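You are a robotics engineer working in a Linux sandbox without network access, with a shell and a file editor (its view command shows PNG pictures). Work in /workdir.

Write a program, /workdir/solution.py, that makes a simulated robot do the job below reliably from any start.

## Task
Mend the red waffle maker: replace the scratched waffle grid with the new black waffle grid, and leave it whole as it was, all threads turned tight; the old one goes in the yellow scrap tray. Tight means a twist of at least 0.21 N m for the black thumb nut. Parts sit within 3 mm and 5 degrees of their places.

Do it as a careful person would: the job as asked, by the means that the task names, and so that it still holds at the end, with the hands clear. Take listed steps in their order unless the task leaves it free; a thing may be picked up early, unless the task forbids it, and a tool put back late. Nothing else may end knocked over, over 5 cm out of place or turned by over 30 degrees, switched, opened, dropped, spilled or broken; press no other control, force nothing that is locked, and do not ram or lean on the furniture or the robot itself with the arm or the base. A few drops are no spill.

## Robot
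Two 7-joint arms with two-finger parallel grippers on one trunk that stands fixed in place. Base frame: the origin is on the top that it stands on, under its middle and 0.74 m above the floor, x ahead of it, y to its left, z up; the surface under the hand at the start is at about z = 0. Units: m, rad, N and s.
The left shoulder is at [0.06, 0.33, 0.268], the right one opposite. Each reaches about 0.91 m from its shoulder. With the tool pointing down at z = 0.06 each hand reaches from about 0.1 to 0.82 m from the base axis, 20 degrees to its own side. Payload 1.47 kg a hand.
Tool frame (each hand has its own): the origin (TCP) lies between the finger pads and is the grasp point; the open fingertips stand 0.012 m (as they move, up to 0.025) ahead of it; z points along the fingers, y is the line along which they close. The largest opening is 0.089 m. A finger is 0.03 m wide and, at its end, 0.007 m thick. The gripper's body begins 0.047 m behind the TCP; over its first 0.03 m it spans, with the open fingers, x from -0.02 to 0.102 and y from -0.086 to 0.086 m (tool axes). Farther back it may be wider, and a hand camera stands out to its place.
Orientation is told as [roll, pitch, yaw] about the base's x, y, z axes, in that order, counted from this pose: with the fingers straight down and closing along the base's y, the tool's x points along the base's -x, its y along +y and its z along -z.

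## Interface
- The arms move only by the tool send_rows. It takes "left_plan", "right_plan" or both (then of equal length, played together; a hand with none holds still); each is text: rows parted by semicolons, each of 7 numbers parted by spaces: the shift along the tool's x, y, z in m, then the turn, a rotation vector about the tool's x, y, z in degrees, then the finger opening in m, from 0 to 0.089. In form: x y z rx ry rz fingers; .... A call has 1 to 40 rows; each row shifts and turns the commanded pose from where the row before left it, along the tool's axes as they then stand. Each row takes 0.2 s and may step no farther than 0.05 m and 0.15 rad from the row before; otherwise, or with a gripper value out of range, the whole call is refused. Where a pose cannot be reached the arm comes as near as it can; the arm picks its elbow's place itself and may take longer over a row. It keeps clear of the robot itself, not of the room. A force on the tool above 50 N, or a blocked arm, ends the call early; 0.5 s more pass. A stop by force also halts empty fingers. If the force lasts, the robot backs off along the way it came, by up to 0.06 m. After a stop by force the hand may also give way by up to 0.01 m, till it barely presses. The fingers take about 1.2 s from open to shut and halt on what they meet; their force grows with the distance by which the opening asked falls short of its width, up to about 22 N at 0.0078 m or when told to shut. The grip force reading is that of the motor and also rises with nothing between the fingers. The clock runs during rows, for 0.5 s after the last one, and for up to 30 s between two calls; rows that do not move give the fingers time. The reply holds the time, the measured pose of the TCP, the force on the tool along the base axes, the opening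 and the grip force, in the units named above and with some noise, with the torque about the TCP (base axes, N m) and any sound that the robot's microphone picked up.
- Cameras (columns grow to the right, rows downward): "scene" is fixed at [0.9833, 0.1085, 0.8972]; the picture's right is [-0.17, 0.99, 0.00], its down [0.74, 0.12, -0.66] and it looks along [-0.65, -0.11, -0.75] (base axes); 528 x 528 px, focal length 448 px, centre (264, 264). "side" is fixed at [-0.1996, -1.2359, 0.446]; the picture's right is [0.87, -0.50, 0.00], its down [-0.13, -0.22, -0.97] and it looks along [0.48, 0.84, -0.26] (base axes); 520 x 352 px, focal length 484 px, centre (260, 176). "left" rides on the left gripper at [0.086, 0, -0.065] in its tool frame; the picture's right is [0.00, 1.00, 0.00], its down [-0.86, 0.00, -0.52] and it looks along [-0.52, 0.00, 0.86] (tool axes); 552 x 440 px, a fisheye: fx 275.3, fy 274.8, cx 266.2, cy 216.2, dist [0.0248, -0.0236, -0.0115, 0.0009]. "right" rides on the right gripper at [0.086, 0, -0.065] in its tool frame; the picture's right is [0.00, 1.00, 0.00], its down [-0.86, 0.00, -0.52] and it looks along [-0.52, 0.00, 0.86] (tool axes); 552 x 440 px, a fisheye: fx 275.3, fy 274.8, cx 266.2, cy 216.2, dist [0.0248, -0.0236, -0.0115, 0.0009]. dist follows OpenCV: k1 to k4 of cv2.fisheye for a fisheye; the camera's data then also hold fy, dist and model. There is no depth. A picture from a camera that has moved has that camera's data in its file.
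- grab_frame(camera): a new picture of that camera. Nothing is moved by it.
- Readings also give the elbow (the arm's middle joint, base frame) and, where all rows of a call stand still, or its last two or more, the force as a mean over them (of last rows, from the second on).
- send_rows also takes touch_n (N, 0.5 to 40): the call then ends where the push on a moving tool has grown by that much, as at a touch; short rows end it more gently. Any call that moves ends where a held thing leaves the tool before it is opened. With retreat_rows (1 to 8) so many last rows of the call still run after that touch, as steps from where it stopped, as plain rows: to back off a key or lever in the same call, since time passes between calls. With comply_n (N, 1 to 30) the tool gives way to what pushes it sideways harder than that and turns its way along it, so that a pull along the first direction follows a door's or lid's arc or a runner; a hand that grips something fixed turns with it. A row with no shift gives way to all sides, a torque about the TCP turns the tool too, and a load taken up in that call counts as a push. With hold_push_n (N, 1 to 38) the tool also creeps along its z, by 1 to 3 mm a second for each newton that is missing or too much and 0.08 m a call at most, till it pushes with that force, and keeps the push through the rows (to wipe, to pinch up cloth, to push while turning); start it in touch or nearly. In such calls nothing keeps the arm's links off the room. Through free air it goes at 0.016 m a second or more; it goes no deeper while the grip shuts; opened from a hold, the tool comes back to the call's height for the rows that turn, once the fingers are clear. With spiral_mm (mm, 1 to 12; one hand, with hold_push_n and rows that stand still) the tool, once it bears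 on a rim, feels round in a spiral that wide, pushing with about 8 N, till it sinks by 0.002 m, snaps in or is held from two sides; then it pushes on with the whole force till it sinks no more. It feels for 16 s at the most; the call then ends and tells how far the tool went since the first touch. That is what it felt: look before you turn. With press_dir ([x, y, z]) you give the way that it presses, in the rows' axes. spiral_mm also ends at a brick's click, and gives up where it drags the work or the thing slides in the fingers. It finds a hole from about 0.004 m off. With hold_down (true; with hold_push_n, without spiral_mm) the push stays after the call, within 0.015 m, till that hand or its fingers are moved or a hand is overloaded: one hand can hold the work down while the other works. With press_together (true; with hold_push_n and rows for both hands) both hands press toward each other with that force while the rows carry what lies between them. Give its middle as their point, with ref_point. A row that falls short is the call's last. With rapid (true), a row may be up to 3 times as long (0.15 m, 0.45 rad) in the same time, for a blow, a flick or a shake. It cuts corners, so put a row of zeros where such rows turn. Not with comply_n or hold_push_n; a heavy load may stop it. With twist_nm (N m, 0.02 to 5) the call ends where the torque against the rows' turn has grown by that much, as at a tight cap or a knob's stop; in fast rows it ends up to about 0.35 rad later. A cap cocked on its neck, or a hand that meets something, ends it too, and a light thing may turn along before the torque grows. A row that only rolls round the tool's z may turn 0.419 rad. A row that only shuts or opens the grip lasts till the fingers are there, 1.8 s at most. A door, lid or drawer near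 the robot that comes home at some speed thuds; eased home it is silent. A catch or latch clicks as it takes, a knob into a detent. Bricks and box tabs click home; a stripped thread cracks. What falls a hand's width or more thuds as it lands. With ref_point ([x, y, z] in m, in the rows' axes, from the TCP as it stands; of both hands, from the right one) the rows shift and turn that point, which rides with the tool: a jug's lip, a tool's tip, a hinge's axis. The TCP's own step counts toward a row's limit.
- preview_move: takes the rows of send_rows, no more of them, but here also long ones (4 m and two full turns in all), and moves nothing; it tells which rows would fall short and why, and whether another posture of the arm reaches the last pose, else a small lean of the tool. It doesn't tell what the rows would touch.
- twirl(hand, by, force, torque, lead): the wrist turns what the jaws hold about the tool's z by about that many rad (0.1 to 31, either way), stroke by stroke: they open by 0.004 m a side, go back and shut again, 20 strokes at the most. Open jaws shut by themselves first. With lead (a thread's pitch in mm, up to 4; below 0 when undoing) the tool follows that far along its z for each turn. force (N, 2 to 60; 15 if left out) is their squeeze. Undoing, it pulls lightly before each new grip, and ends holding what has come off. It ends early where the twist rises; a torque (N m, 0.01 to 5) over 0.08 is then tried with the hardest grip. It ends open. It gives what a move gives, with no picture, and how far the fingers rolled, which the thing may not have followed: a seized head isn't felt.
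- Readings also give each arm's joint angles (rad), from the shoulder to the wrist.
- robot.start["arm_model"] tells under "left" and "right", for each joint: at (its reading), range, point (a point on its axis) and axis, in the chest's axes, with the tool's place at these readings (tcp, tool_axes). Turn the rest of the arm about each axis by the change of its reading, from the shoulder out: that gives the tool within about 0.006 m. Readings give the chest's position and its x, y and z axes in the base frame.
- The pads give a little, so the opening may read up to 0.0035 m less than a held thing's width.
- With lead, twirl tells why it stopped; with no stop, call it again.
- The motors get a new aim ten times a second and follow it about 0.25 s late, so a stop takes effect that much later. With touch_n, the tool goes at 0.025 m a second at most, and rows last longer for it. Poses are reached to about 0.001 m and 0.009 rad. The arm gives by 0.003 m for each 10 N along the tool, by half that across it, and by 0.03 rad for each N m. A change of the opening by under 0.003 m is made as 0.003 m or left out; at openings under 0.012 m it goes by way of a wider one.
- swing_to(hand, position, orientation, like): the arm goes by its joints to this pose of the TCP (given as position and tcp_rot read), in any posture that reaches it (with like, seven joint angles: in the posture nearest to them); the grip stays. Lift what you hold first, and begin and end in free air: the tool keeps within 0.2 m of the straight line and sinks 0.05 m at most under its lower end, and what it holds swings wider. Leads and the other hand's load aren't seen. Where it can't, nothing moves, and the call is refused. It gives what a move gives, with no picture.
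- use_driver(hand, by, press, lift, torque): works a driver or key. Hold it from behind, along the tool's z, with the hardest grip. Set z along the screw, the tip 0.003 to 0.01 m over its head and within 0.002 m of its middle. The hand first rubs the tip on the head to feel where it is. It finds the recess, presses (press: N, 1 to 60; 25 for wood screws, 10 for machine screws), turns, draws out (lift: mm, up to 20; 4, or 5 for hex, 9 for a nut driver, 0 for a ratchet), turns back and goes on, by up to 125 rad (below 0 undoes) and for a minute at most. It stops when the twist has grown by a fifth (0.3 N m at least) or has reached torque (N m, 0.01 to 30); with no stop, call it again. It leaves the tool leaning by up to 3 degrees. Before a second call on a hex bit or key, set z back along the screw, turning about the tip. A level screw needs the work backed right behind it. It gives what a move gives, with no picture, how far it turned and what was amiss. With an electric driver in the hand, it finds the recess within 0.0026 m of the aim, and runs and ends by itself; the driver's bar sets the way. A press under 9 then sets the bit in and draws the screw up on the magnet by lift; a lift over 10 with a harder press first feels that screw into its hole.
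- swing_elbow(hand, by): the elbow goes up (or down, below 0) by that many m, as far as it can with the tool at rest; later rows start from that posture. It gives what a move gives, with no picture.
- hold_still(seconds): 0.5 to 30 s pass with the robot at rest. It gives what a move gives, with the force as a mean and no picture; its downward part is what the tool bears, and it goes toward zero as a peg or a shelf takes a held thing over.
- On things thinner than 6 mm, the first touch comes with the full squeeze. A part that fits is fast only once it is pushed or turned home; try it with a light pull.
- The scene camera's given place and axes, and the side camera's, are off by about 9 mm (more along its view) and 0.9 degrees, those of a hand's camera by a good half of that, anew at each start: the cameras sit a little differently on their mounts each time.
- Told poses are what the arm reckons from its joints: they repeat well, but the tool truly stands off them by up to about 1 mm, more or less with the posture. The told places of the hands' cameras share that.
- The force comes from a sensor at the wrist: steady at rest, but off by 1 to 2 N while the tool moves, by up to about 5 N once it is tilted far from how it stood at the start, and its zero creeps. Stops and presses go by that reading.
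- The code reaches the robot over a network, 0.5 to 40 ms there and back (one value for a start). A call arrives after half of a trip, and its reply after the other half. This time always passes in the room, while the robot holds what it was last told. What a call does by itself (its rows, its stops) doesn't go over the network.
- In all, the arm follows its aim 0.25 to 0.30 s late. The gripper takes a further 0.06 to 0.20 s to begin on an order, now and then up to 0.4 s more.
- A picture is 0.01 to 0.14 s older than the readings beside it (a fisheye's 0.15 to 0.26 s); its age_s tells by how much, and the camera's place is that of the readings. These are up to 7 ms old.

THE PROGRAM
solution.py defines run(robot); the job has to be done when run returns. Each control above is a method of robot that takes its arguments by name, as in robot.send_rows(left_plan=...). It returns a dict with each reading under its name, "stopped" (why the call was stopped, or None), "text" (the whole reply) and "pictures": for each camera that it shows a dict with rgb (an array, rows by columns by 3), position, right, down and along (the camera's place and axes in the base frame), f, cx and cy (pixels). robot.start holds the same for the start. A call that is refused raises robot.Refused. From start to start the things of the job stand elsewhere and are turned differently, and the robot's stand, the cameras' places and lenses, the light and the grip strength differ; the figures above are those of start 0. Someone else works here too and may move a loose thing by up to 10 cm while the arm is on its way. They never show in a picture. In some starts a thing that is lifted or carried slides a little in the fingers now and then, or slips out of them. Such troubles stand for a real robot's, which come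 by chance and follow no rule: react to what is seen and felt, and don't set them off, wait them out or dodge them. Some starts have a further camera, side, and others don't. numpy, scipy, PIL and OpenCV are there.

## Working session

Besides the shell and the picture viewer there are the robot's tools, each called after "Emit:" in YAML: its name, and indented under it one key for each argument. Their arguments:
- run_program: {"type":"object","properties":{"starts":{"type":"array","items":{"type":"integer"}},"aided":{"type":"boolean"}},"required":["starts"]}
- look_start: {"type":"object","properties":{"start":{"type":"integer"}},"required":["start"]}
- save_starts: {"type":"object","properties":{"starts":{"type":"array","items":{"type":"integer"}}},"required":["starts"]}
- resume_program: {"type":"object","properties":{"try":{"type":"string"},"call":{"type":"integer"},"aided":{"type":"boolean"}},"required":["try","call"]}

Start 0 reads:
clock: 0.0
left_position: [0.4056, 0.2233, 0.3262]
left_tcp_rot: [0.0, 0.0, 0.0]
left_ft_force: [0.2, 0.1, 0.1]
left_wrist_torque: [-0.02, 0.02, 0.0]
left_opening: 0.0889
left_finger_force: 0.0
left_joint angles: [1.454, -0.688, -0.826, 2.121, -0.487, 1.534, -2.365]
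left_elbow: [0.0798, 0.492, 0.5169]
right_position: [0.4404, -0.1421, 0.2958]
right_tcp_rot: [0.0, 0.0, 0.0]
right_ft_force: [0.0, 0.1, -0.1]
right_wrist_torque: [-0.01, 0.01, 0.0]
right_opening: 0.0889
right_finger_force: 0.0
right_joint angles: [1.471, -0.312, -0.888, 2.037, -0.25, 1.314, -2.47]
right_elbow: [0.0951, -0.3921, 0.5571]
chest position: [0.0001, 0.0003, 0.2679]
chest axes: [[1.0, 0.0, 0.0], [0.0, 1.0, 0.0], [0.0, 0.0, 1.0]]
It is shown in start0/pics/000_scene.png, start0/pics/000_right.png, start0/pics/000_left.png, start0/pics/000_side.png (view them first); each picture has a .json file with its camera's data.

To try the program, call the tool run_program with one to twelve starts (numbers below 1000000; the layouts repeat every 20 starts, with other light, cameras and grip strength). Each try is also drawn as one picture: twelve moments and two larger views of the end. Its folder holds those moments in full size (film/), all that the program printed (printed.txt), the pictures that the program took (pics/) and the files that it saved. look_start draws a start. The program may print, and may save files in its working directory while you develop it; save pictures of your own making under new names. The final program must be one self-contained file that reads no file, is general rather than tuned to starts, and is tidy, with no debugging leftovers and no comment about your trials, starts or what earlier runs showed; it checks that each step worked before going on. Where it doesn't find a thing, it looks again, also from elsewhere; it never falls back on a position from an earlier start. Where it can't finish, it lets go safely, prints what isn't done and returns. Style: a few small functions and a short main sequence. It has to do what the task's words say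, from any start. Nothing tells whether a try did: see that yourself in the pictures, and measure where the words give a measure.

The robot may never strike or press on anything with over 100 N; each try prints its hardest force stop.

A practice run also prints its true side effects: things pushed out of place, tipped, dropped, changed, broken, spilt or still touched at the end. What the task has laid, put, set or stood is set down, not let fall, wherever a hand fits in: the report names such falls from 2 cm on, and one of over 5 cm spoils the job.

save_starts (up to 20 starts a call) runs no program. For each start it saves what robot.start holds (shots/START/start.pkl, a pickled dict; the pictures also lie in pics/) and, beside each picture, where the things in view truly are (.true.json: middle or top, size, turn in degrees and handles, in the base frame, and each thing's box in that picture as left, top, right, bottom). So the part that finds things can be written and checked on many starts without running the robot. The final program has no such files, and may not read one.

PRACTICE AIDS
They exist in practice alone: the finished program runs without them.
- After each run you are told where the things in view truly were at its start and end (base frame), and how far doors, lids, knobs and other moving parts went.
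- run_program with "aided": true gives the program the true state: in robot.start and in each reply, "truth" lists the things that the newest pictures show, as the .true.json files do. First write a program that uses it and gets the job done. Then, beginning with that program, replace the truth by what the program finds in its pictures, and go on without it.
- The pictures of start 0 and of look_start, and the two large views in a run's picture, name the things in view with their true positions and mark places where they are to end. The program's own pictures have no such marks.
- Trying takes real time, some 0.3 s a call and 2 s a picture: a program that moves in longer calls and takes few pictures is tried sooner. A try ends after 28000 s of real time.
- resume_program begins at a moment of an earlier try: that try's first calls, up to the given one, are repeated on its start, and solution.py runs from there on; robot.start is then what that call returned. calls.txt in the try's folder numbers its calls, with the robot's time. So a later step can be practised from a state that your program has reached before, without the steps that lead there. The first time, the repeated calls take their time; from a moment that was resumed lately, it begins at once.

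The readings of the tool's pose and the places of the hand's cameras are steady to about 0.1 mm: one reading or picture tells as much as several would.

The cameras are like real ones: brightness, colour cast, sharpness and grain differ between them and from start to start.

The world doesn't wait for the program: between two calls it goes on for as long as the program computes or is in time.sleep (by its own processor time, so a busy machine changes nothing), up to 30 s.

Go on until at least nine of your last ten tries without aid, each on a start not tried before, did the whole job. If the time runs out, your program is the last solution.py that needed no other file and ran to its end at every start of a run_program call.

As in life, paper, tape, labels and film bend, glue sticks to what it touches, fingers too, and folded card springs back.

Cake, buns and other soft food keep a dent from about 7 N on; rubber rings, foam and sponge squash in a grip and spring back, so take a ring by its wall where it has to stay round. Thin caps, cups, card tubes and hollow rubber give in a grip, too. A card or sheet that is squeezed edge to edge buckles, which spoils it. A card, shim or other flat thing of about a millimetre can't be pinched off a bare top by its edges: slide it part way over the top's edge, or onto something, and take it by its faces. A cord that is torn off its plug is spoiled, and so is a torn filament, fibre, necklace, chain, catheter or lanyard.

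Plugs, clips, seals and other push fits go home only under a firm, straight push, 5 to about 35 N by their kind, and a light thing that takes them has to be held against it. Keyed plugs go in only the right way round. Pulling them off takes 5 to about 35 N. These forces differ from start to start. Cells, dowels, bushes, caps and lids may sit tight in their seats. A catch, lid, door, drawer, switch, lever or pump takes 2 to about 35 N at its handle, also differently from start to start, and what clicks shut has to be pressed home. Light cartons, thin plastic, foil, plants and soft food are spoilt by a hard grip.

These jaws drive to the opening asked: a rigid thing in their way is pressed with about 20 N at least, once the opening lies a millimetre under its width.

```bash
cd /workdir; ls -laR . | head -50; for f in start0/pics/*.json; do echo $f; cat $f; echo; done; nproc; free -g; python3 -c "import cv2, scipy, numpy; print(cv2.__version__, scipy.__version__, numpy.__version__)"; python3 --version; pip list 2>/dev/null
```

```text
.:
total 16
drwxr-xr-x  4 agent agent 4096 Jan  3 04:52 .
drwxr-xr-x 22 root  root  4096 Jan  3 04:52 ..
drwxr-xr-x  2 agent agent 4096 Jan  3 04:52 pics
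drwxr-xr-x  3 agent agent 4096 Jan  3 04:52 start0

./pics:
total 8
drwxr-xr-x 2 agent agent 4096 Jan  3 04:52 .
drwxr-xr-x 4 agent agent 4096 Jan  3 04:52 ..

./start0:
total 12
drwxr-xr-x 3 agent agent 4096 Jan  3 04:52 .
drwxr-xr-x 4 agent agent 4096 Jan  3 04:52 ..
drwxr-xr-x 2 agent agent 4096 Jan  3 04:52 pics

./start0/pics:
total 1476
drwxr-xr-x 2 agent agent   4096 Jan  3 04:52 .
drwxr-xr-x 3 agent agent   4096 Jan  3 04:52 ..
-rw-r--r-- 1 agent agent    272 Jan  1  1970 000_left.json
-rw-r--r-- 1 agent agent 344144 Jan  1  1970 000_left.png
-rw-r--r-- 1 agent agent    273 Jan  1  1970 000_right.json
-rw-r--r-- 1 agent agent 404931 Jan  1  1970 000_right.png
-rw-r--r-- 1 agent agent    198 Jan  1  1970 000_scene.json
-rw-r--r-- 1 agent agent 397691 Jan  1  1970 000_scene.png
-rw-r--r-- 1 agent agent    198 Jan  1  1970 000_side.json
-rw-r--r-- 1 agent agent 331481 Jan  1  1970 000_side.png
start0/pics/000_left.json
{"position": [0.3201, 0.2227, 0.3902], "right": [-0.0025, 1.0, 0.0001], "down": [0.8561, 0.0021, 0.5168], "along": [0.5168, 0.0014, -0.8561], "f": 275.3, "cx": 266.2, "cy": 216.2, "fy": 274.8, "dist": [0.0248, -0.0236, -0.0115, 0.0009], "model": "fisheye", "age_s": 0.184}
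start0/pics/000_right.json
{"position": [0.3542, -0.1412, 0.3603], "right": [-0.002, 1.0, -0.0003], "down": [0.8562, 0.0018, 0.5166], "along": [0.5166, 0.0008, -0.8562], "f": 275.3, "cx": 266.2, "cy": 216.2, "fy": 274.8, "dist": [0.0248, -0.0236, -0.0115, 0.0009], "model": "fisheye", "age_s": 0.231}
start0/pics/000_scene.json
{"position": [0.9833, 0.1085, 0.8972], "right": [-0.1654, 0.9862, 0.0], "down": [0.7401, 0.1242, -0.6609], "along": [-0.6518, -0.1093, -0.7504], "f": 447.7, "cx": 264.0, "cy": 264.0, "age_s": 0.023}
start0/pics/000_side.json
{"position": [-0.1996, -1.2359, 0.446], "right": [0.8654, -0.501, 0.0], "down": [-0.1289, -0.2227, -0.9663], "along": [0.4841, 0.8363, -0.2574], "f": 483.6, "cx": 260.0, "cy": 176.0, "age_s": 0.041}
2
               total        used        free      shared  buff/cache   available
Mem:               3           0           3           0           0           3
Swap:              0           0           0
4.12.0 1.16.1 2.3.5
Python 3.13.15
```

View /workdir/start0/pics/000_scene.png

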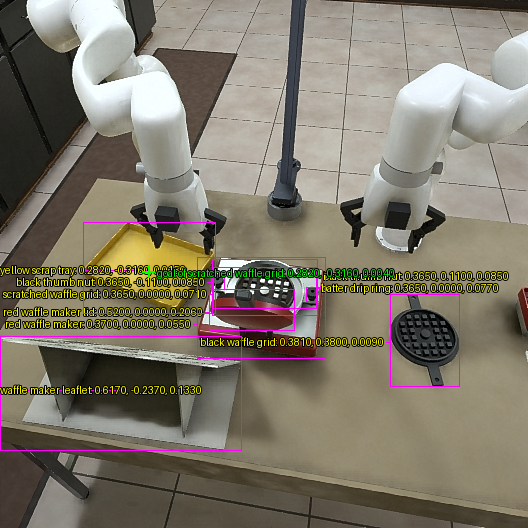

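View /workdir/start0/pics/000_right.png

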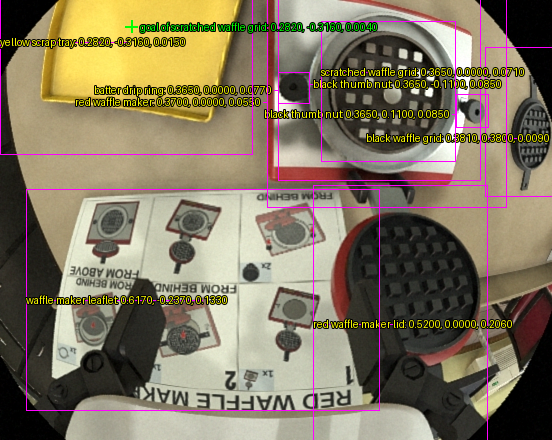

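View /workdir/start0/pics/000_left.png

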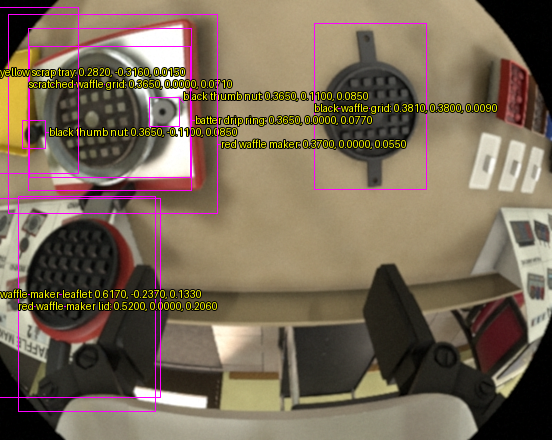

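View /workdir/start0/pics/000_side.png

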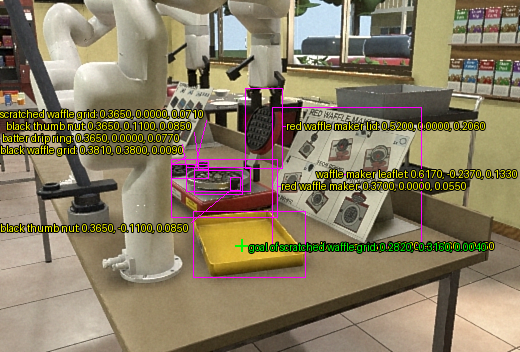

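Emit:
save_starts:
  starts: [0,1,2,3,4,5,6,7,8,9,10,11,12,13,14,15,16,17,18,19]

```text
shots/0: start.pkl, pics/000_scene.true.json, pics/000_right.true.json, pics/000_left.true.json, pics/000_side.true.json
shots/1: start.pkl, pics/000_scene.true.json, pics/000_right.true.json, pics/000_left.true.json, pics/000_side.true.json
shots/2: start.pkl, pics/000_scene.true.json, pics/000_right.true.json, pics/000_left.true.json, pics/000_side.true.json
shots/3: start.pkl, pics/000_scene.true.json, pics/000_right.true.json, pics/000_left.true.json, pics/000_side.true.json
shots/4: start.pkl, pics/000_scene.true.json, pics/000_right.true.json, pics/000_left.true.json, pics/000_side.true.json
shots/5: start.pkl, pics/000_scene.true.json, pics/000_right.true.json, pics/000_left.true.json, pics/000_side.true.json
shots/6: start.pkl, pics/000_scene.true.json, pics/000_right.true.json, pics/000_left.true.json, pics/000_side.true.json
shots/7: start.pkl, pics/000_scene.true.json, pics/000_right.true.json, pics/000_left.true.json, pics/000_side.true.json
shots/8: start.pkl, pics/000_scene.true.json, pics/000_right.true.json, pics/000_left.true.json, pics/000_side.true.json
shots/9: start.pkl, pics/000_scene.true.json, pics/000_right.true.json, pics/000_left.true.json, pics/000_side.true.json
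shots/10: start.pkl, pics/000_scene.true.json, pics/000_right.true.json, pics/000_left.true.json, pics/000_side.true.json
shots/11: start.pkl, pics/000_scene.true.json, pics/000_right.true.json, pics/000_left.true.json, pics/000_side.true.json
shots/12: start.pkl, pics/000_scene.true.json, pics/000_right.true.json, pics/000_left.true.json, pics/000_side.true.json
shots/13: start.pkl, pics/000_scene.true.json, pics/000_right.true.json, pics/000_left.true.json, pics/000_side.true.json
shots/14: start.pkl, pics/000_scene.true.json, pics/000_right.true.json, pics/000_left.true.json, pics/000_side.true.json
shots/15: start.pkl, pics/000_scene.true.json, pics/000_right.true.json, pics/000_left.true.json, pics/000_side.true.json
shots/16: start.pkl, pics/000_scene.true.json, pics/000_right.true.json, pics/000_left.true.json, pics/000_side.true.json
shots/17: start.pkl, pics/000_scene.true.json, pics/000_right.true.json, pics/000_left.true.json, pics/000_side.true.json
shots/18: start.pkl, pics/000_scene.true.json, pics/000_right.true.json, pics/000_left.true.json, pics/000_side.true.json
shots/19: start.pkl, pics/000_scene.true.json, pics/000_right.true.json, pics/000_left.true.json, pics/000_side.true.json
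```

```bash
cd /workdir; ls -R shots/0; cat shots/0/pics/000_scene.true.json; echo; cat shots/0/pics/000_right.true.json; echo; python3 -c "
import pickle
d=pickle.load(open('shots/0/start.pkl','rb'))
for k,v in d.items():
    if k=='pictures':
        for c,p in v.items(): print(c,{a:(b if a!='rgb' else b.shape) for a,b in p.items()})
    else: print(k,repr(v))
"
```

```text
shots/0:
pics
start.pkl

shots/0/pics:
000_left.json
000_left.png
000_left.true.json
000_right.json
000_right.png
000_right.true.json
000_scene.json
000_scene.png
000_scene.true.json
000_side.json
000_side.png
000_side.true.json
{"time_s": 0.0, "things": [{"name": "black waffle grid", "centre": [0.381, 0.38, 0.009], "size": [0.244, 0.156, 0.018], "yaw": -170.0, "tilt": 0, "foot_top_z": [0.0, 0.018], "box": [390, 294, 459, 386]}, {"name": "batter drip ring", "centre": [0.365, 0.0, 0.077], "size": [0.244, 0.184, 0.017], "yaw": -90.0, "tilt": 0, "foot_top_z": [0.068, 0.085], "box": [212, 259, 317, 315]}, {"name": "black thumb nut", "centre": [0.365, 0.11, 0.085], "size": [0.028, 0.028, 0.028], "yaw": -90.0, "tilt": 0, "foot_top_z": [0.071, 0.099], "box": [306, 287, 319, 301]}, {"name": "black thumb nut", "centre": [0.365, -0.11, 0.085], "size": [0.028, 0.028, 0.028], "yaw": -90.0, "tilt": 0, "foot_top_z": [0.071, 0.099], "box": [211, 274, 224, 289]}, {"name": "scratched waffle grid", "centre": [0.365, 0.0, 0.071], "size": [0.244, 0.156, 0.018], "yaw": -90.0, "tilt": 0, "foot_top_z": [0.062, 0.08], "box": [213, 267, 316, 308]}, {"name": "scrap", "top": [0.282, -0.316, 0.004], "size": [0.274, 0.194], "yaw": -105.0}, {"name": "red waffle maker lid", "centre": [0.52, 0.0, 0.206], "handles": [[0.567, 0.0, 0.319]], "moves": "turns", "axis": [0.0, 1.0, 0.0], "pivot": [0.476, 0.0, 0.101], "now": 112.0, "shut_open":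 [0.0, 112.0], "box": [209, 289, 294, 330]}, {"name": "waffle maker leaflet", "centre": [0.617, -0.237, 0.133], "size": [0.42, 0.193, 0.265], "yaw": -88.0, "tilt": 0, "foot_top_z": [0.0, 0.265], "box": [0, 336, 241, 450]}, {"name": "red waffle maker", "centre": [0.37, 0.0, 0.055], "size": [0.27, 0.234, 0.11], "yaw": -90.0, "tilt": 0, "foot_top_z": [0.0, 0.11], "box": [197, 257, 325, 358]}, {"name": "yellow scrap tray", "centre": [0.282, -0.316, 0.015], "size": [0.28, 0.2, 0.03], "yaw": -105.0, "tilt": 0, "foot_top_z": [0.0, 0.03], "box": [83, 222, 215, 313]}]}
{"time_s": 0.0, "things": [{"name": "black waffle grid", "centre": [0.381, 0.38, 0.009], "size": [0.244, 0.156, 0.018], "yaw": -170.0, "tilt": 0, "foot_top_z": [0.0, 0.018], "box": [485, 47, 560, 196]}, {"name": "batter drip ring", "centre": [0.365, 0.0, 0.077], "size": [0.244, 0.184, 0.017], "yaw": -90.0, "tilt": 0, "foot_top_z": [0.068, 0.085], "box": [278, -2, 480, 180]}, {"name": "black thumb nut", "centre": [0.365, 0.11, 0.085], "size": [0.028, 0.028, 0.028], "yaw": -90.0, "tilt": 0, "foot_top_z": [0.071, 0.099], "box": [456, 94, 488, 127]}, {"name": "black thumb nut", "centre": [0.365, -0.11, 0.085], "size": [0.028, 0.028, 0.028], "yaw": -90.0, "tilt": 0, "foot_top_z": [0.071, 0.099], "box": [278, 72, 309, 103]}, {"name": "scratched waffle grid", "centre": [0.365, 0.0, 0.071], "size": [0.244, 0.156, 0.018], "yaw": -90.0, "tilt": 0, "foot_top_z": [0.062, 0.08], "box": [321, 21, 455, 161]}, {"name": "scrap", "top": [0.282, -0.316, 0.004], "size": [0.274, 0.194], "yaw": -105.0}, {"name": "red waffle maker lid", "centre": [0.52, 0.0, 0.206], "handles": [[0.567, 0.0, 0.319]], "moves": "turns", "axis": [0.0, 1.0, 0.0], "pivot": [0.476, 0.0, 0.101], "now": 112.0, "shut_open": [0.0, 112.0], "box": [313, 185, 487, 467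]}, {"name": "waffle maker leaflet", "centre": [0.617, -0.237, 0.133], "size": [0.42, 0.193, 0.265], "yaw": -88.0, "tilt": 0, "foot_top_z": [0.0, 0.265], "box": [26, 189, 379, 410]}, {"name": "red waffle maker", "centre": [0.37, 0.0, 0.055], "size": [0.27, 0.234, 0.11], "yaw": -90.0, "tilt": 0, "foot_top_z": [0.0, 0.11], "box": [267, -10, 506, 207]}, {"name": "yellow scrap tray", "centre": [0.282, -0.316, 0.015], "size": [0.28, 0.2, 0.03], "yaw": -105.0, "tilt": 0, "foot_top_z": [0.0, 0.03], "box": [0, -70, 252, 154]}]}
stopped None
text 'clock: 0.0\nleft_position: [0.4056, 0.2233, 0.3262]\nleft_tcp_rot: [0.0, 0.0, 0.0]\nleft_ft_force: [0.2, 0.1, 0.1]\nleft_wrist_torque: [-0.02, 0.02, 0.0]\nleft_opening: 0.0889\nleft_finger_force: 0.0\nleft_joint angles: [1.454, -0.688, -0.826, 2.121, -0.487, 1.534, -2.365]\nleft_elbow: [0.0798, 0.492, 0.5169]\nright_position: [0.4404, -0.1421, 0.2958]\nright_tcp_rot: [0.0, 0.0, 0.0]\nright_ft_force: [0.0, 0.1, -0.1]\nright_wrist_torque: [-0.01, 0.01, 0.0]\nright_opening: 0.0889\nright_finger_force: 0.0\nright_joint angles: [1.471, -0.312, -0.888, 2.037, -0.25, 1.314, -2.47]\nright_elbow: [0.0951, -0.3921, 0.5571]\nchest position: [0.0001, 0.0003, 0.2679]\nchest axes: [[1.0, 0.0, 0.0], [0.0, 1.0, 0.0], [0.0, 0.0, 1.0]]'
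clock 0.0
left_position [0.4056, 0.2233, 0.3262]
left_tcp_rot [0.0, 0.0, 0.0]
left_ft_force [0.2, 0.1, 0.1]
left_wrist_torque [-0.02, 0.02, 0.0]
left_opening 0.0889
left_finger_force 0.0
left_joint angles [1.454, -0.688, -0.826, 2.121, -0.487, 1.534, -2.365]
left_elbow [0.0798, 0.492, 0.5169]
right_position [0.4404, -0.1421, 0.2958]
right_tcp_rot [0.0, 0.0, 0.0]
right_ft_force [0.0, 0.1, -0.1]
right_wrist_torque [-0.01, 0.01, 0.0]
right_opening 0.0889
right_finger_force 0.0
right_joint angles [1.471, -0.312, -0.888, 2.037, -0.25, 1.314, -2.47]
right_elbow [0.0951, -0.3921, 0.5571]
chest position [0.0001, 0.0003, 0.2679]
chest axes [[1.0, 0.0, 0.0], [0.0, 1.0, 0.0], [0.0, 0.0, 1.0]]
scene {'position': array([0.9833, 0.1085, 0.8972]), 'right': array([-0.1654,  0.9862,  0.    ]), 'down': array([ 0.7401,  0.1242, -0.6609]), 'along': array([-0.6518, -0.1093, -0.7504]), 'f': 447.7, 'cx': 264.0, 'cy': 264.0, 'age_s': 0.023, 'rgb': (528, 528, 3)}
right {'position': array([ 0.3542, -0.1412,  0.3603]), 'right': array([-2.e-03,  1.e+00, -3.e-04]), 'down': array([0.8562, 0.0018, 0.5166]), 'along': array([ 5.166e-01,  8.000e-04, -8.562e-01]), 'f': 275.3, 'cx': 266.2, 'cy': 216.2, 'fy': 274.8, 'dist': array([ 0.0248, -0.0236, -0.0115,  0.0009]), 'model': 'fisheye', 'age_s': 0.231, 'rgb': (440, 552, 3)}
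left {'position': array([0.3201, 0.2227, 0.3902]), 'right': array([-2.5e-03,  1.0e+00,  1.0e-04]), 'down': array([0.8561, 0.0021, 0.5168]), 'along': array([ 0.5168,  0.0014, -0.8561]), 'f': 275.3, 'cx': 266.2, 'cy': 216.2, 'fy': 274.8, 'dist': array([ 0.0248, -0.0236, -0.0115,  0.0009]), 'model': 'fisheye', 'age_s': 0.184, 'rgb': (440, 552, 3)}
side {'position': array([-0.1996, -1.2359,  0.446 ]), 'right': array([ 0.8654, -0.501 ,  0.    ]), 'down': array([-0.1289, -0.2227, -0.9663]), 'along': array([ 0.4841,  0.8363, -0.2574]), 'f': 483.6, 'cx': 260.0, 'cy': 176.0, 'age_s': 0.041, 'rgb': (352, 520, 3)}
arm_model {'left': {'at': [1.45421, -0.68801, -0.82606, 2.11988, -0.4866, 1.53432, -2.36527], 'range': [[-3.05433, 3.05433], [-2.02458, 2.05949], [-3.05433, 3.05433], [-0.05236, 3.15905], [-3.05433, 3.05433], [-1.65806, 3.10669], [-3.05433, 3.05433]], 'point': [[0.06, 0.33, 0.0], [0.06, 0.33, 0.0], [0.0383, 0.5148, 0.2264], [0.0799, 0.492, 0.249], [0.3514, 0.2764, 0.3051], [0.3514, 0.2764, 0.3051], [0.4057, 0.2232, 0.2082]], 'axis': [[0.0, 0.0, -1.0], [0.9932, 0.1164, 0.0], [0.0739, -0.6307, -0.7725], [0.6071, 0.643, -0.4669], [-0.7135, 0.6997, 0.036], [0.7002, 0.7139, 0.0005], [-0.0006, -0.0001, 1.0]], 'slides': [False, False, False, False, False, False, False], 'tcp': [0.4058, 0.2232, 0.0584], 'tool_axes': [[-1.0, -0.0007, -0.0006], [-0.0007, 1.0, 0.0001], [0.0006, 0.0001, -1.0]]}, 'right': {'at': [1.47149, -0.31259, -0.88872, 2.03662, -0.25011, 1.31353, -2.46964], 'range': [[-3.05433, 3.05433], [-2.02458, 2.05949], [-3.05433, 3.05433], [-0.05236, 3.15905], [-3.05433, 3.05433], [-1.65806, 3.10669], [-3.05433, 3.05433]], 'point': [[0.06, -0.33, 0.0], [0.06, -0.33, 0.0], [0.0511, -0.4197, 0.2788], [0.0947, -0.3924, 0.289], [0.3808, -0.1893, 0.2746], [0.3808, -0.1893, 0.2746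], [0.4404, -0.142, 0.1776]], 'axis': [[0.0, 0.0, 1.0], [-0.9951, 0.0991, 0.0], [-0.0305, -0.3061, 0.9515], [-0.5541, 0.7975, 0.2387], [0.757, 0.602, -0.2541], [-0.6226, 0.7826, -0.0006], [0.0006, -0.0003, -1.0]], 'slides': [False, False, False, False, False, False, False], 'tcp': [0.4405, -0.142, 0.0278], 'tool_axes': [[-1.0, -0.0001, -0.0006], [-0.0001, 1.0, -0.0003], [0.0006, -0.0003, -1.0]]}}
```

```bash
cd /workdir; cat > summ.py <<'E'
import json,glob,pickle
for s in range(20):
    th={}
    for f in glob.glob(f'shots/{s}/pics/*.true.json'):
        for t in json.load(open(f))['things']:
            k=(t['name'],tuple(t.get('centre',t.get('top'))))
            th[k]=t
    d=pickle.load(open(f'shots/{s}/start.pkl','rb'))
    print('==',s,list(d['pictures']),d['left_position'],d['right_position'],d['chest position'],d['left_tcp_rot'],d['right_tcp_rot'])
    for k in sorted(th):
        t=th[k]
        if t['name']=='scrap': continue
        print('  ',t['name'],t.get('centre'),t.get('size'),t.get('yaw'),t.get('foot_top_z'),t.get('now',''),t.get('pivot',''))
E
python3 summ.py
```

```text
== 0 ['scene', 'right', 'left', 'side'] [0.4056, 0.2233, 0.3262] [0.4404, -0.1421, 0.2958] [0.0001, 0.0003, 0.2679] [0.0, 0.0, 0.0] [0.0, 0.0, 0.0]
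   batter drip ring [0.365, 0.0, 0.077] [0.244, 0.184, 0.017] -90.0 [0.068, 0.085]  
   black thumb nut [0.365, -0.11, 0.085] [0.028, 0.028, 0.028] -90.0 [0.071, 0.099]  
   black thumb nut [0.365, 0.11, 0.085] [0.028, 0.028, 0.028] -90.0 [0.071, 0.099]  
   black waffle grid [0.381, 0.38, 0.009] [0.244, 0.156, 0.018] -170.0 [0.0, 0.018]  
   red waffle maker [0.37, 0.0, 0.055] [0.27, 0.234, 0.11] -90.0 [0.0, 0.11]  
   red waffle maker lid [0.52, 0.0, 0.206] None None None 112.0 [0.476, 0.0, 0.101]
   scratched waffle grid [0.365, 0.0, 0.071] [0.244, 0.156, 0.018] -90.0 [0.062, 0.08]  
   waffle maker leaflet [0.617, -0.237, 0.133] [0.42, 0.193, 0.265] -88.0 [0.0, 0.265]  
   yellow scrap tray [0.282, -0.316, 0.015] [0.28, 0.2, 0.03] -105.0 [0.0, 0.03]  
== 1 ['scene', 'right', 'left', 'side'] [0.3599, 0.1545, 0.3692] [0.4112, -0.213, 0.2851] [-0.0001, -0.0, 0.2678] [0.0, 0.0, 0.0] [0.0, -0.002, 0.0]
   batter drip ring [0.365, 0.0, 0.077] [0.244, 0.184, 0.017] -90.0 [0.068, 0.085]  
   black thumb nut [0.365, -0.11, 0.085] [0.028, 0.028, 0.028] -90.0 [0.071, 0.099]  
   black thumb nut [0.365, 0.11, 0.085] [0.028, 0.028, 0.028] -90.0 [0.071, 0.099]  
   black waffle grid [0.265, 0.328, 0.009] [0.244, 0.156, 0.018] -42.0 [0.0, 0.018]  
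   red waffle maker [0.37, 0.0, 0.055] [0.27, 0.234, 0.11] -90.0 [0.0, 0.11]  
   red waffle maker lid [0.52, 0.0, 0.206] None None None 112.0 [0.476, 0.0, 0.101]
   scratched waffle grid [0.365, 0.0, 0.071] [0.244, 0.156, 0.018] -90.0 [0.062, 0.08]  
   waffle maker leaflet [0.571, -0.378, 0.133] [0.42, 0.193, 0.265] -91.0 [0.0, 0.265]  
   yellow scrap tray [0.265, -0.309, 0.015] [0.28, 0.2, 0.03] -93.0 [0.0, 0.03]  
== 2 ['scene', 'right', 'left', 'side'] [0.3701, 0.1273, 0.3819] [0.4342, -0.1611, 0.2893] [0.0001, -0.0, 0.2679] [0.0, 0.0, 0.0] [-0.002, -0.002, -0.002]
   batter drip ring [0.365, 0.0, 0.077] [0.244, 0.184, 0.017] -90.0 [0.068, 0.085]  
   black thumb nut [0.365, -0.11, 0.085] [0.028, 0.028, 0.028] -90.0 [0.071, 0.099]  
   black thumb nut [0.365, 0.11, 0.085] [0.028, 0.028, 0.028] -90.0 [0.071, 0.099]  
   black waffle grid [0.247, 0.348, 0.009] [0.244, 0.156, 0.018] 108.0 [0.0, 0.018]  
   red waffle maker [0.37, 0.0, 0.055] [0.27, 0.234, 0.11] -90.0 [0.0, 0.11]  
   red waffle maker lid [0.52, 0.0, 0.206] None None None 112.0 [0.476, 0.0, 0.101]
   scratched waffle grid [0.365, 0.0, 0.071] [0.244, 0.156, 0.018] -90.0 [0.062, 0.08]  
   waffle maker leaflet [0.63, -0.368, 0.133] [0.42, 0.193, 0.265] -91.0 [0.0, 0.265]  
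   yellow scrap tray [0.328, -0.326, 0.015] [0.28, 0.2, 0.03] -102.0 [0.0, 0.03]  
== 3 ['scene', 'right', 'left', 'side'] [0.3738, 0.1156, 0.343] [0.345, -0.1846, 0.3498] [0.0, 0.0, 0.2681] [0.002, 0.002, 0.0] [0.0, 0.0, 0.0]
   batter drip ring [0.365, -0.05, 0.077] [0.244, 0.184, 0.017] -90.0 [0.068, 0.085]  
   black thumb nut [0.365, -0.16, 0.085] [0.028, 0.028, 0.028] -90.0 [0.071, 0.099]  
   black thumb nut [0.365, 0.06, 0.085] [0.028, 0.028, 0.028] -90.0 [0.071, 0.099]  
   black waffle grid [0.385, 0.291, 0.009] [0.244, 0.156, 0.018] -40.0 [0.0, 0.018]  
   red waffle maker [0.37, -0.05, 0.055] [0.27, 0.234, 0.11] -90.0 [0.0, 0.11]  
   red waffle maker lid [0.52, -0.05, 0.206] None None None 112.0 [0.476, -0.05, 0.101]
   scratched waffle grid [0.365, -0.05, 0.071] [0.244, 0.156, 0.018] -90.0 [0.062, 0.08]  
   waffle maker leaflet [0.623, -0.329, 0.133] [0.42, 0.193, 0.265] -92.0 [0.0, 0.265]  
   yellow scrap tray [0.294, -0.347, 0.015] [0.28, 0.2, 0.03] -94.0 [0.0, 0.03]  
== 4 ['scene', 'right', 'left', 'side'] [0.3164, 0.2305, 0.3783] [0.3691, -0.1314, 0.3647] [0.0001, 0.0001, 0.268] [0.0, 0.0, 0.0] [0.0, 0.0, 0.0]
   batter drip ring [0.365, 0.05, 0.077] [0.244, 0.184, 0.017] -90.0 [0.068, 0.085]  
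   black thumb nut [0.365, -0.06, 0.085] [0.028, 0.028, 0.028] -90.0 [0.071, 0.099]  
   black thumb nut [0.365, 0.16, 0.085] [0.028, 0.028, 0.028] -90.0 [0.071, 0.099]  
   black waffle grid [0.359, 0.358, 0.009] [0.244, 0.156, 0.018] 165.0 [0.0, 0.018]  
   red waffle maker [0.37, 0.05, 0.055] [0.27, 0.234, 0.11] -90.0 [0.0, 0.11]  
   red waffle maker lid [0.52, 0.05, 0.206] None None None 112.0 [0.476, 0.05, 0.101]
   scratched waffle grid [0.365, 0.05, 0.071] [0.244, 0.156, 0.018] -90.0 [0.062, 0.08]  
   waffle maker leaflet [0.573, -0.317, 0.133] [0.42, 0.193, 0.265] -88.0 [0.0, 0.265]  
   yellow scrap tray [0.3, -0.281, 0.015] [0.28, 0.2, 0.03] -89.0 [0.0, 0.03]  
== 5 ['scene', 'right', 'left', 'side'] [0.389, 0.0447, 0.3074] [0.4529, -0.4355, 0.3238] [0.0001, -0.0003, 0.268] [0.0, 0.0, 0.0] [0.0, 0.0, 0.0]
   batter drip ring [0.365, -0.1, 0.077] [0.244, 0.184, 0.017] -90.0 [0.068, 0.085]  
   black thumb nut [0.365, -0.21, 0.085] [0.028, 0.028, 0.028] -90.0 [0.071, 0.099]  
   black thumb nut [0.365, 0.01, 0.085] [0.028, 0.028, 0.028] -90.0 [0.071, 0.099]  
   black waffle grid [0.334, 0.229, 0.009] [0.244, 0.156, 0.018] -111.0 [0.0, 0.018]  
   red waffle maker [0.37, -0.1, 0.055] [0.27, 0.234, 0.11] -90.0 [0.0, 0.11]  
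   red waffle maker lid [0.52, -0.1, 0.206] None None None 112.0 [0.476, -0.1, 0.101]
   scratched waffle grid [0.365, -0.1, 0.071] [0.244, 0.156, 0.018] -90.0 [0.062, 0.08]  
   waffle maker leaflet [0.615, -0.444, 0.133] [0.42, 0.193, 0.265] -91.0 [0.0, 0.265]  
   yellow scrap tray [0.345, -0.457, 0.015] [0.28, 0.2, 0.03] -69.0 [0.0, 0.03]  
== 6 ['scene', 'right', 'left', 'side'] [0.3905, -0.0325, 0.303] [0.3176, -0.4231, 0.3749] [0.0, 0.0001, 0.268] [0.0, 0.0, 0.0] [0.0, 0.0, -0.002]
   batter drip ring [0.365, -0.2, 0.077] [0.244, 0.184, 0.017] -90.0 [0.068, 0.085]  
   black thumb nut [0.365, -0.31, 0.085] [0.028, 0.028, 0.028] -90.0 [0.071, 0.099]  
   black thumb nut [0.365, -0.09, 0.085] [0.028, 0.028, 0.028] -90.0 [0.071, 0.099]  
   black waffle grid [0.243, 0.145, 0.009] [0.244, 0.156, 0.018] -48.0 [0.0, 0.018]  
   red waffle maker [0.37, -0.2, 0.055] [0.27, 0.234, 0.11] -90.0 [0.0, 0.11]  
   red waffle maker lid [0.52, -0.2, 0.206] None None None 112.0 [0.476, -0.2, 0.101]
   scratched waffle grid [0.365, -0.2, 0.071] [0.244, 0.156, 0.018] -90.0 [0.062, 0.08]  
   waffle maker leaflet [0.619, -0.462, 0.133] [0.42, 0.193, 0.265] -91.0 [0.0, 0.265]  
   yellow scrap tray [0.337, -0.522, 0.015] [0.28, 0.2, 0.03] -100.0 [0.0, 0.03]  
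== 7 ['scene', 'right', 'left', 'side'] [0.318, -0.0449, 0.3841] [0.4207, -0.4829, 0.2755] [-0.0, -0.0, 0.2681] [0.0, -0.002, 0.001] [0.0, 0.0, 0.0]
   batter drip ring [0.315, -0.25, 0.077] [0.244, 0.184, 0.017] -90.0 [0.068, 0.085]  
   black thumb nut [0.315, -0.36, 0.085] [0.028, 0.028, 0.028] -90.0 [0.071, 0.099]  
   black thumb nut [0.315, -0.14, 0.085] [0.028, 0.028, 0.028] -90.0 [0.071, 0.099]  
   black waffle grid [0.198, 0.108, 0.009] [0.244, 0.156, 0.018] 11.0 [0.0, 0.018]  
   red waffle maker [0.32, -0.25, 0.055] [0.27, 0.234, 0.11] -90.0 [0.0, 0.11]  
   red waffle maker lid [0.47, -0.25, 0.206] None None None 112.0 [0.426, -0.25, 0.101]
   scratched waffle grid [0.315, -0.25, 0.071] [0.244, 0.156, 0.018] -90.0 [0.062, 0.08]  
   waffle maker leaflet [0.57, -0.589, 0.133] [0.42, 0.193, 0.265] -89.0 [0.0, 0.265]  
   yellow scrap tray [0.181, -0.557, 0.015] [0.28, 0.2, 0.03] -94.0 [0.0, 0.03]  
== 8 ['scene', 'right', 'left', 'side'] [0.3864, -0.0616, 0.3132] [0.3649, -0.5117, 0.3294] [-0.0001, -0.0001, 0.2679] [0.0, 0.002, 0.0] [0.0, 0.0, -0.002]
   batter drip ring [0.365, -0.3, 0.077] [0.244, 0.184, 0.017] -90.0 [0.068, 0.085]  
   black thumb nut [0.365, -0.41, 0.085] [0.028, 0.028, 0.028] -90.0 [0.071, 0.099]  
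   black thumb nut [0.365, -0.19, 0.085] [0.028, 0.028, 0.028] -90.0 [0.071, 0.099]  
   black waffle grid [0.213, 0.025, 0.009] [0.244, 0.156, 0.018] -76.0 [0.0, 0.018]  
   red waffle maker [0.37, -0.3, 0.055] [0.27, 0.234, 0.11] -90.0 [0.0, 0.11]  
   red waffle maker lid [0.52, -0.3, 0.206] None None None 112.0 [0.476, -0.3, 0.101]
   scratched waffle grid [0.365, -0.3, 0.071] [0.244, 0.156, 0.018] -90.0 [0.062, 0.08]  
   waffle maker leaflet [0.596, -0.673, 0.133] [0.42, 0.193, 0.265] -92.0 [0.0, 0.265]  
   yellow scrap tray [0.204, -0.621, 0.015] [0.28, 0.2, 0.03] -62.0 [0.0, 0.03]  
== 9 ['scene', 'right', 'left', 'side'] [0.3669, 0.1366, 0.319] [0.4209, -0.1923, 0.2858] [-0.0001, -0.0001, 0.2681] [-0.002, 0.0, 0.002] [0.0, 0.0, 0.0]
   batter drip ring [0.315, 0.0, 0.077] [0.244, 0.184, 0.017] -90.0 [0.068, 0.085]  
   black thumb nut [0.315, -0.11, 0.085] [0.028, 0.028, 0.028] -90.0 [0.071, 0.099]  
   black thumb nut [0.315, 0.11, 0.085] [0.028, 0.028, 0.028] -90.0 [0.071, 0.099]  
   black waffle grid [0.35, 0.306, 0.009] [0.244, 0.156, 0.018] 60.0 [0.0, 0.018]  
   red waffle maker [0.32, 0.0, 0.055] [0.27, 0.234, 0.11] -90.0 [0.0, 0.11]  
   red waffle maker lid [0.47, 0.0, 0.206] None None None 112.0 [0.426, 0.0, 0.101]
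   scratched waffle grid [0.315, 0.0, 0.071] [0.244, 0.156, 0.018] -90.0 [0.062, 0.08]  
   waffle maker leaflet [0.573, -0.331, 0.133] [0.42, 0.193, 0.265] -88.0 [0.0, 0.265]  
   yellow scrap tray [0.274, -0.318, 0.015] [0.28, 0.2, 0.03] -101.0 [0.0, 0.03]  
== 10 ['scene', 'right', 'left', 'side'] [0.4104, 0.2144, 0.2762] [0.3674, -0.1354, 0.332] [-0.0001, -0.0001, 0.268] [0.0, -0.002, 0.0] [0.0, 0.0, 0.0]
   batter drip ring [0.365, 0.0, 0.077] [0.244, 0.184, 0.017] -90.0 [0.068, 0.085]  
   black thumb nut [0.365, -0.11, 0.085] [0.028, 0.028, 0.028] -90.0 [0.071, 0.099]  
   black thumb nut [0.365, 0.11, 0.085] [0.028, 0.028, 0.028] -90.0 [0.071, 0.099]  
   black waffle grid [0.311, 0.359, 0.009] [0.244, 0.156, 0.018] -91.0 [0.0, 0.018]  
   red waffle maker [0.37, 0.0, 0.055] [0.27, 0.234, 0.11] -90.0 [0.0, 0.11]  
   red waffle maker lid [0.52, 0.0, 0.206] None None None 112.0 [0.476, 0.0, 0.101]
   scratched waffle grid [0.365, 0.0, 0.071] [0.244, 0.156, 0.018] -90.0 [0.062, 0.08]  
   waffle maker leaflet [0.618, -0.385, 0.133] [0.42, 0.193, 0.265] -90.0 [0.0, 0.265]  
   yellow scrap tray [0.304, -0.327, 0.015] [0.28, 0.2, 0.03] -70.0 [0.0, 0.03]  
== 11 ['scene', 'right', 'left', 'side'] [0.3768, 0.1081, 0.3648] [0.3194, -0.2268, 0.3812] [-0.0, 0.0002, 0.268] [0.0, 0.0, 0.0] [-0.002, 0.0, 0.0]
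   batter drip ring [0.315, -0.05, 0.077] [0.244, 0.184, 0.017] -90.0 [0.068, 0.085]  
   black thumb nut [0.315, -0.16, 0.085] [0.028, 0.028, 0.028] -90.0 [0.071, 0.099]  
   black thumb nut [0.315, 0.06, 0.085] [0.028, 0.028, 0.028] -90.0 [0.071, 0.099]  
   black waffle grid [0.254, 0.318, 0.009] [0.244, 0.156, 0.018] -108.0 [0.0, 0.018]  
   red waffle maker [0.32, -0.05, 0.055] [0.27, 0.234, 0.11] -90.0 [0.0, 0.11]  
   red waffle maker lid [0.47, -0.05, 0.206] None None None 112.0 [0.426, -0.05, 0.101]
   scratched waffle grid [0.315, -0.05, 0.071] [0.244, 0.156, 0.018] -90.0 [0.062, 0.08]  
   waffle maker leaflet [0.569, -0.382, 0.133] [0.42, 0.193, 0.265] -90.0 [0.0, 0.265]  
   yellow scrap tray [0.326, -0.361, 0.015] [0.28, 0.2, 0.03] -101.0 [0.0, 0.03]  
== 12 ['scene', 'right', 'left', 'side'] [0.3638, 0.1431, 0.3356] [0.4132, -0.2082, 0.3038] [0.0001, -0.0002, 0.268] [-0.002, 0.002, 0.002] [0.0, -0.002, 0.0]
   batter drip ring [0.365, 0.0, 0.077] [0.244, 0.184, 0.017] -90.0 [0.068, 0.085]  
   black thumb nut [0.365, -0.11, 0.085] [0.028, 0.028, 0.028] -90.0 [0.071, 0.099]  
   black thumb nut [0.365, 0.11, 0.085] [0.028, 0.028, 0.028] -90.0 [0.071, 0.099]  
   black waffle grid [0.274, 0.388, 0.009] [0.244, 0.156, 0.018] 28.0 [0.0, 0.018]  
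   red waffle maker [0.37, 0.0, 0.055] [0.27, 0.234, 0.11] -90.0 [0.0, 0.11]  
   red waffle maker lid [0.52, 0.0, 0.206] None None None 112.0 [0.476, 0.0, 0.101]
   scratched waffle grid [0.365, 0.0, 0.071] [0.244, 0.156, 0.018] -90.0 [0.062, 0.08]  
   waffle maker leaflet [0.58, -0.371, 0.133] [0.42, 0.193, 0.265] -85.0 [0.0, 0.265]  
   yellow scrap tray [0.304, -0.349, 0.015] [0.28, 0.2, 0.03] -110.0 [0.0, 0.03]  
== 13 ['scene', 'right', 'left', 'side'] [0.3793, 0.0968, 0.3719] [0.3138, -0.2335, 0.3832] [0.0, -0.0, 0.268] [0.0, 0.0, 0.0] [-0.005, 0.0, 0.004]
   batter drip ring [0.365, -0.1, 0.077] [0.244, 0.184, 0.017] -90.0 [0.068, 0.085]  
   black thumb nut [0.365, -0.21, 0.085] [0.028, 0.028, 0.028] -90.0 [0.071, 0.099]  
   black thumb nut [0.365, 0.01, 0.085] [0.028, 0.028, 0.028] -90.0 [0.071, 0.099]  
   black waffle grid [0.399, 0.284, 0.009] [0.244, 0.156, 0.018] -135.0 [0.0, 0.018]  
   red waffle maker [0.37, -0.1, 0.055] [0.27, 0.234, 0.11] -90.0 [0.0, 0.11]  
   red waffle maker lid [0.52, -0.1, 0.206] None None None 112.0 [0.476, -0.1, 0.101]
   scratched waffle grid [0.365, -0.1, 0.071] [0.244, 0.156, 0.018] -90.0 [0.062, 0.08]  
   yellow scrap tray [0.327, -0.413, 0.015] [0.28, 0.2, 0.03] -97.0 [0.0, 0.03]  
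== 14 ['scene', 'right', 'left', 'side'] [0.415, 0.2045, 0.2832] [0.4938, -0.0888, 0.3585] [-0.0, 0.0, 0.268] [0.0, 0.0, 0.0] [0.0, 0.0, 0.0]
   batter drip ring [0.365, 0.05, 0.077] [0.244, 0.184, 0.017] -90.0 [0.068, 0.085]  
   black thumb nut [0.365, -0.06, 0.085] [0.028, 0.028, 0.028] -90.0 [0.071, 0.099]  
   black thumb nut [0.365, 0.16, 0.085] [0.028, 0.028, 0.028] -90.0 [0.071, 0.099]  
   black waffle grid [0.399, 0.366, 0.009] [0.244, 0.156, 0.018] -2.0 [0.0, 0.018]  
   red waffle maker [0.37, 0.05, 0.055] [0.27, 0.234, 0.11] -90.0 [0.0, 0.11]  
   red waffle maker lid [0.52, 0.05, 0.206] None None None 112.0 [0.476, 0.05, 0.101]
   scratched waffle grid [0.365, 0.05, 0.071] [0.244, 0.156, 0.018] -90.0 [0.062, 0.08]  
   waffle maker leaflet [0.614, -0.292, 0.133] [0.42, 0.193, 0.265] -93.0 [0.0, 0.265]  
   yellow scrap tray [0.334, -0.279, 0.015] [0.28, 0.2, 0.03] -100.0 [0.0, 0.03]  
== 15 ['scene', 'right', 'left', 'side'] [0.3424, 0.1903, 0.337] [0.3829, -0.0827, 0.3747] [0.0, 0.0002, 0.2679] [0.0, 0.0, 0.0] [-0.002, -0.003, 0.0]
   batter drip ring [0.315, 0.05, 0.077] [0.244, 0.184, 0.017] -90.0 [0.068, 0.085]  
   black thumb nut [0.315, -0.06, 0.085] [0.028, 0.028, 0.028] -90.0 [0.071, 0.099]  
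   black thumb nut [0.315, 0.16, 0.085] [0.028, 0.028, 0.028] -90.0 [0.071, 0.099]  
   black waffle grid [0.379, 0.406, 0.009] [0.244, 0.156, 0.018] -110.0 [0.0, 0.018]  
   red waffle maker [0.32, 0.05, 0.055] [0.27, 0.234, 0.11] -90.0 [0.0, 0.11]  
   red waffle maker lid [0.47, 0.05, 0.206] None None None 112.0 [0.426, 0.05, 0.101]
   scratched waffle grid [0.315, 0.05, 0.071] [0.244, 0.156, 0.018] -90.0 [0.062, 0.08]  
   waffle maker leaflet [0.521, -0.327, 0.133] [0.42, 0.193, 0.265] -89.0 [0.0, 0.265]  
   yellow scrap tray [0.273, -0.297, 0.015] [0.28, 0.2, 0.03] -84.0 [0.0, 0.03]  
== 16 ['scene', 'right', 'left', 'side'] [0.4297, 0.1715, 0.2851] [0.3652, -0.1415, 0.3107] [-0.0001, 0.0, 0.268] [-0.002, 0.0, 0.002] [0.0, 0.0, 0.002]
   batter drip ring [0.365, 0.0, 0.077] [0.244, 0.184, 0.017] -90.0 [0.068, 0.085]  
   black thumb nut [0.365, -0.11, 0.085] [0.028, 0.028, 0.028] -90.0 [0.071, 0.099]  
   black thumb nut [0.365, 0.11, 0.085] [0.028, 0.028, 0.028] -90.0 [0.071, 0.099]  
   black waffle grid [0.28, 0.381, 0.009] [0.244, 0.156, 0.018] -78.0 [0.0, 0.018]  
   red waffle maker [0.37, 0.0, 0.055] [0.27, 0.234, 0.11] -90.0 [0.0, 0.11]  
   red waffle maker lid [0.52, 0.0, 0.206] None None None 112.0 [0.476, 0.0, 0.101]
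   scratched waffle grid [0.365, 0.0, 0.071] [0.244, 0.156, 0.018] -90.0 [0.062, 0.08]  
   waffle maker leaflet [0.611, -0.385, 0.133] [0.42, 0.193, 0.265] -90.0 [0.0, 0.265]  
   yellow scrap tray [0.285, -0.331, 0.015] [0.28, 0.2, 0.03] -96.0 [0.0, 0.03]  
== 17 ['scene', 'right', 'left', 'side'] [0.462, 0.0244, 0.344] [0.4479, -0.4392, 0.3441] [0.0001, -0.0, 0.2681] [0.0, 0.0, 0.0] [0.0, 0.0, 0.0]
   batter drip ring [0.365, -0.1, 0.077] [0.244, 0.184, 0.017] -90.0 [0.068, 0.085]  
   black thumb nut [0.365, -0.21, 0.085] [0.028, 0.028, 0.028] -90.0 [0.071, 0.099]  
   black thumb nut [0.365, 0.01, 0.085] [0.028, 0.028, 0.028] -90.0 [0.071, 0.099]  
   black waffle grid [0.233, 0.152, 0.009] [0.244, 0.156, 0.018] 8.0 [0.0, 0.018]  
   red waffle maker [0.37, -0.1, 0.055] [0.27, 0.234, 0.11] -90.0 [0.0, 0.11]  
   red waffle maker lid [0.52, -0.1, 0.206] None None None 112.0 [0.476, -0.1, 0.101]
   scratched waffle grid [0.365, -0.1, 0.071] [0.244, 0.156, 0.018] -90.0 [0.062, 0.08]  
   waffle maker leaflet [0.58, -0.466, 0.133] [0.42, 0.193, 0.265] -89.0 [0.0, 0.265]  
   yellow scrap tray [0.257, -0.427, 0.015] [0.28, 0.2, 0.03] -95.0 [0.0, 0.03]  
== 18 ['scene', 'right', 'left', 'side'] [0.3761, 0.1088, 0.2962] [0.3392, -0.1957, 0.3723] [0.0, -0.0001, 0.2679] [0.0, 0.0, 0.0] [0.0, 0.0, 0.0]
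   batter drip ring [0.315, 0.0, 0.077] [0.244, 0.184, 0.017] -90.0 [0.068, 0.085]  
   black thumb nut [0.315, -0.11, 0.085] [0.028, 0.028, 0.028] -90.0 [0.071, 0.099]  
   black thumb nut [0.315, 0.11, 0.085] [0.028, 0.028, 0.028] -90.0 [0.071, 0.099]  
   black waffle grid [0.361, 0.256, 0.009] [0.244, 0.156, 0.018] -177.0 [0.0, 0.018]  
   red waffle maker [0.32, 0.0, 0.055] [0.27, 0.234, 0.11] -90.0 [0.0, 0.11]  
   red waffle maker lid [0.47, 0.0, 0.206] None None None 112.0 [0.426, 0.0, 0.101]
   scratched waffle grid [0.315, 0.0, 0.071] [0.244, 0.156, 0.018] -90.0 [0.062, 0.08]  
   waffle maker leaflet [0.578, -0.335, 0.133] [0.42, 0.193, 0.265] -91.0 [0.0, 0.265]  
   yellow scrap tray [0.321, -0.358, 0.015] [0.28, 0.2, 0.03] -85.0 [0.0, 0.03]  
== 19 ['scene', 'right', 'left', 'side'] [0.3666, 0.1363, 0.3204] [0.4153, -0.2043, 0.3096] [0.0002, -0.0, 0.268] [0.002, 0.0, 0.0] [0.0, -0.002, 0.0]
   batter drip ring [0.365, 0.0, 0.077] [0.244, 0.184, 0.017] -90.0 [0.068, 0.085]  
   black thumb nut [0.365, -0.11, 0.085] [0.028, 0.028, 0.028] -90.0 [0.071, 0.099]  
   black thumb nut [0.365, 0.11, 0.085] [0.028, 0.028, 0.028] -90.0 [0.071, 0.099]  
   black waffle grid [0.348, 0.334, 0.009] [0.244, 0.156, 0.018] -84.0 [0.0, 0.018]  
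   red waffle maker [0.37, 0.0, 0.055] [0.27, 0.234, 0.11] -90.0 [0.0, 0.11]  
   red waffle maker lid [0.52, 0.0, 0.206] None None None 112.0 [0.476, 0.0, 0.101]
   scratched waffle grid [0.365, 0.0, 0.071] [0.244, 0.156, 0.018] -90.0 [0.062, 0.08]  
   waffle maker leaflet [0.618, -0.296, 0.133] [0.42, 0.193, 0.265] -89.0 [0.0, 0.265]  
   yellow scrap tray [0.343, -0.337, 0.015] [0.28, 0.2, 0.03] -64.0 [0.0, 0.03]  
```

```bash
cd /workdir; mkdir -p tmp; python3 -c "
from PIL import Image
for k in range(2):
    W=Image.new('RGB',(528*4,528*3))
    for i in range(10):
        W.paste(Image.open(f'shots/{k*10+i}/pics/000_scene.png'),(528*(i%4),528*(i//4)))
    W.save(f'tmp/sc{k}.png')
"
```

```text
(no output)
```

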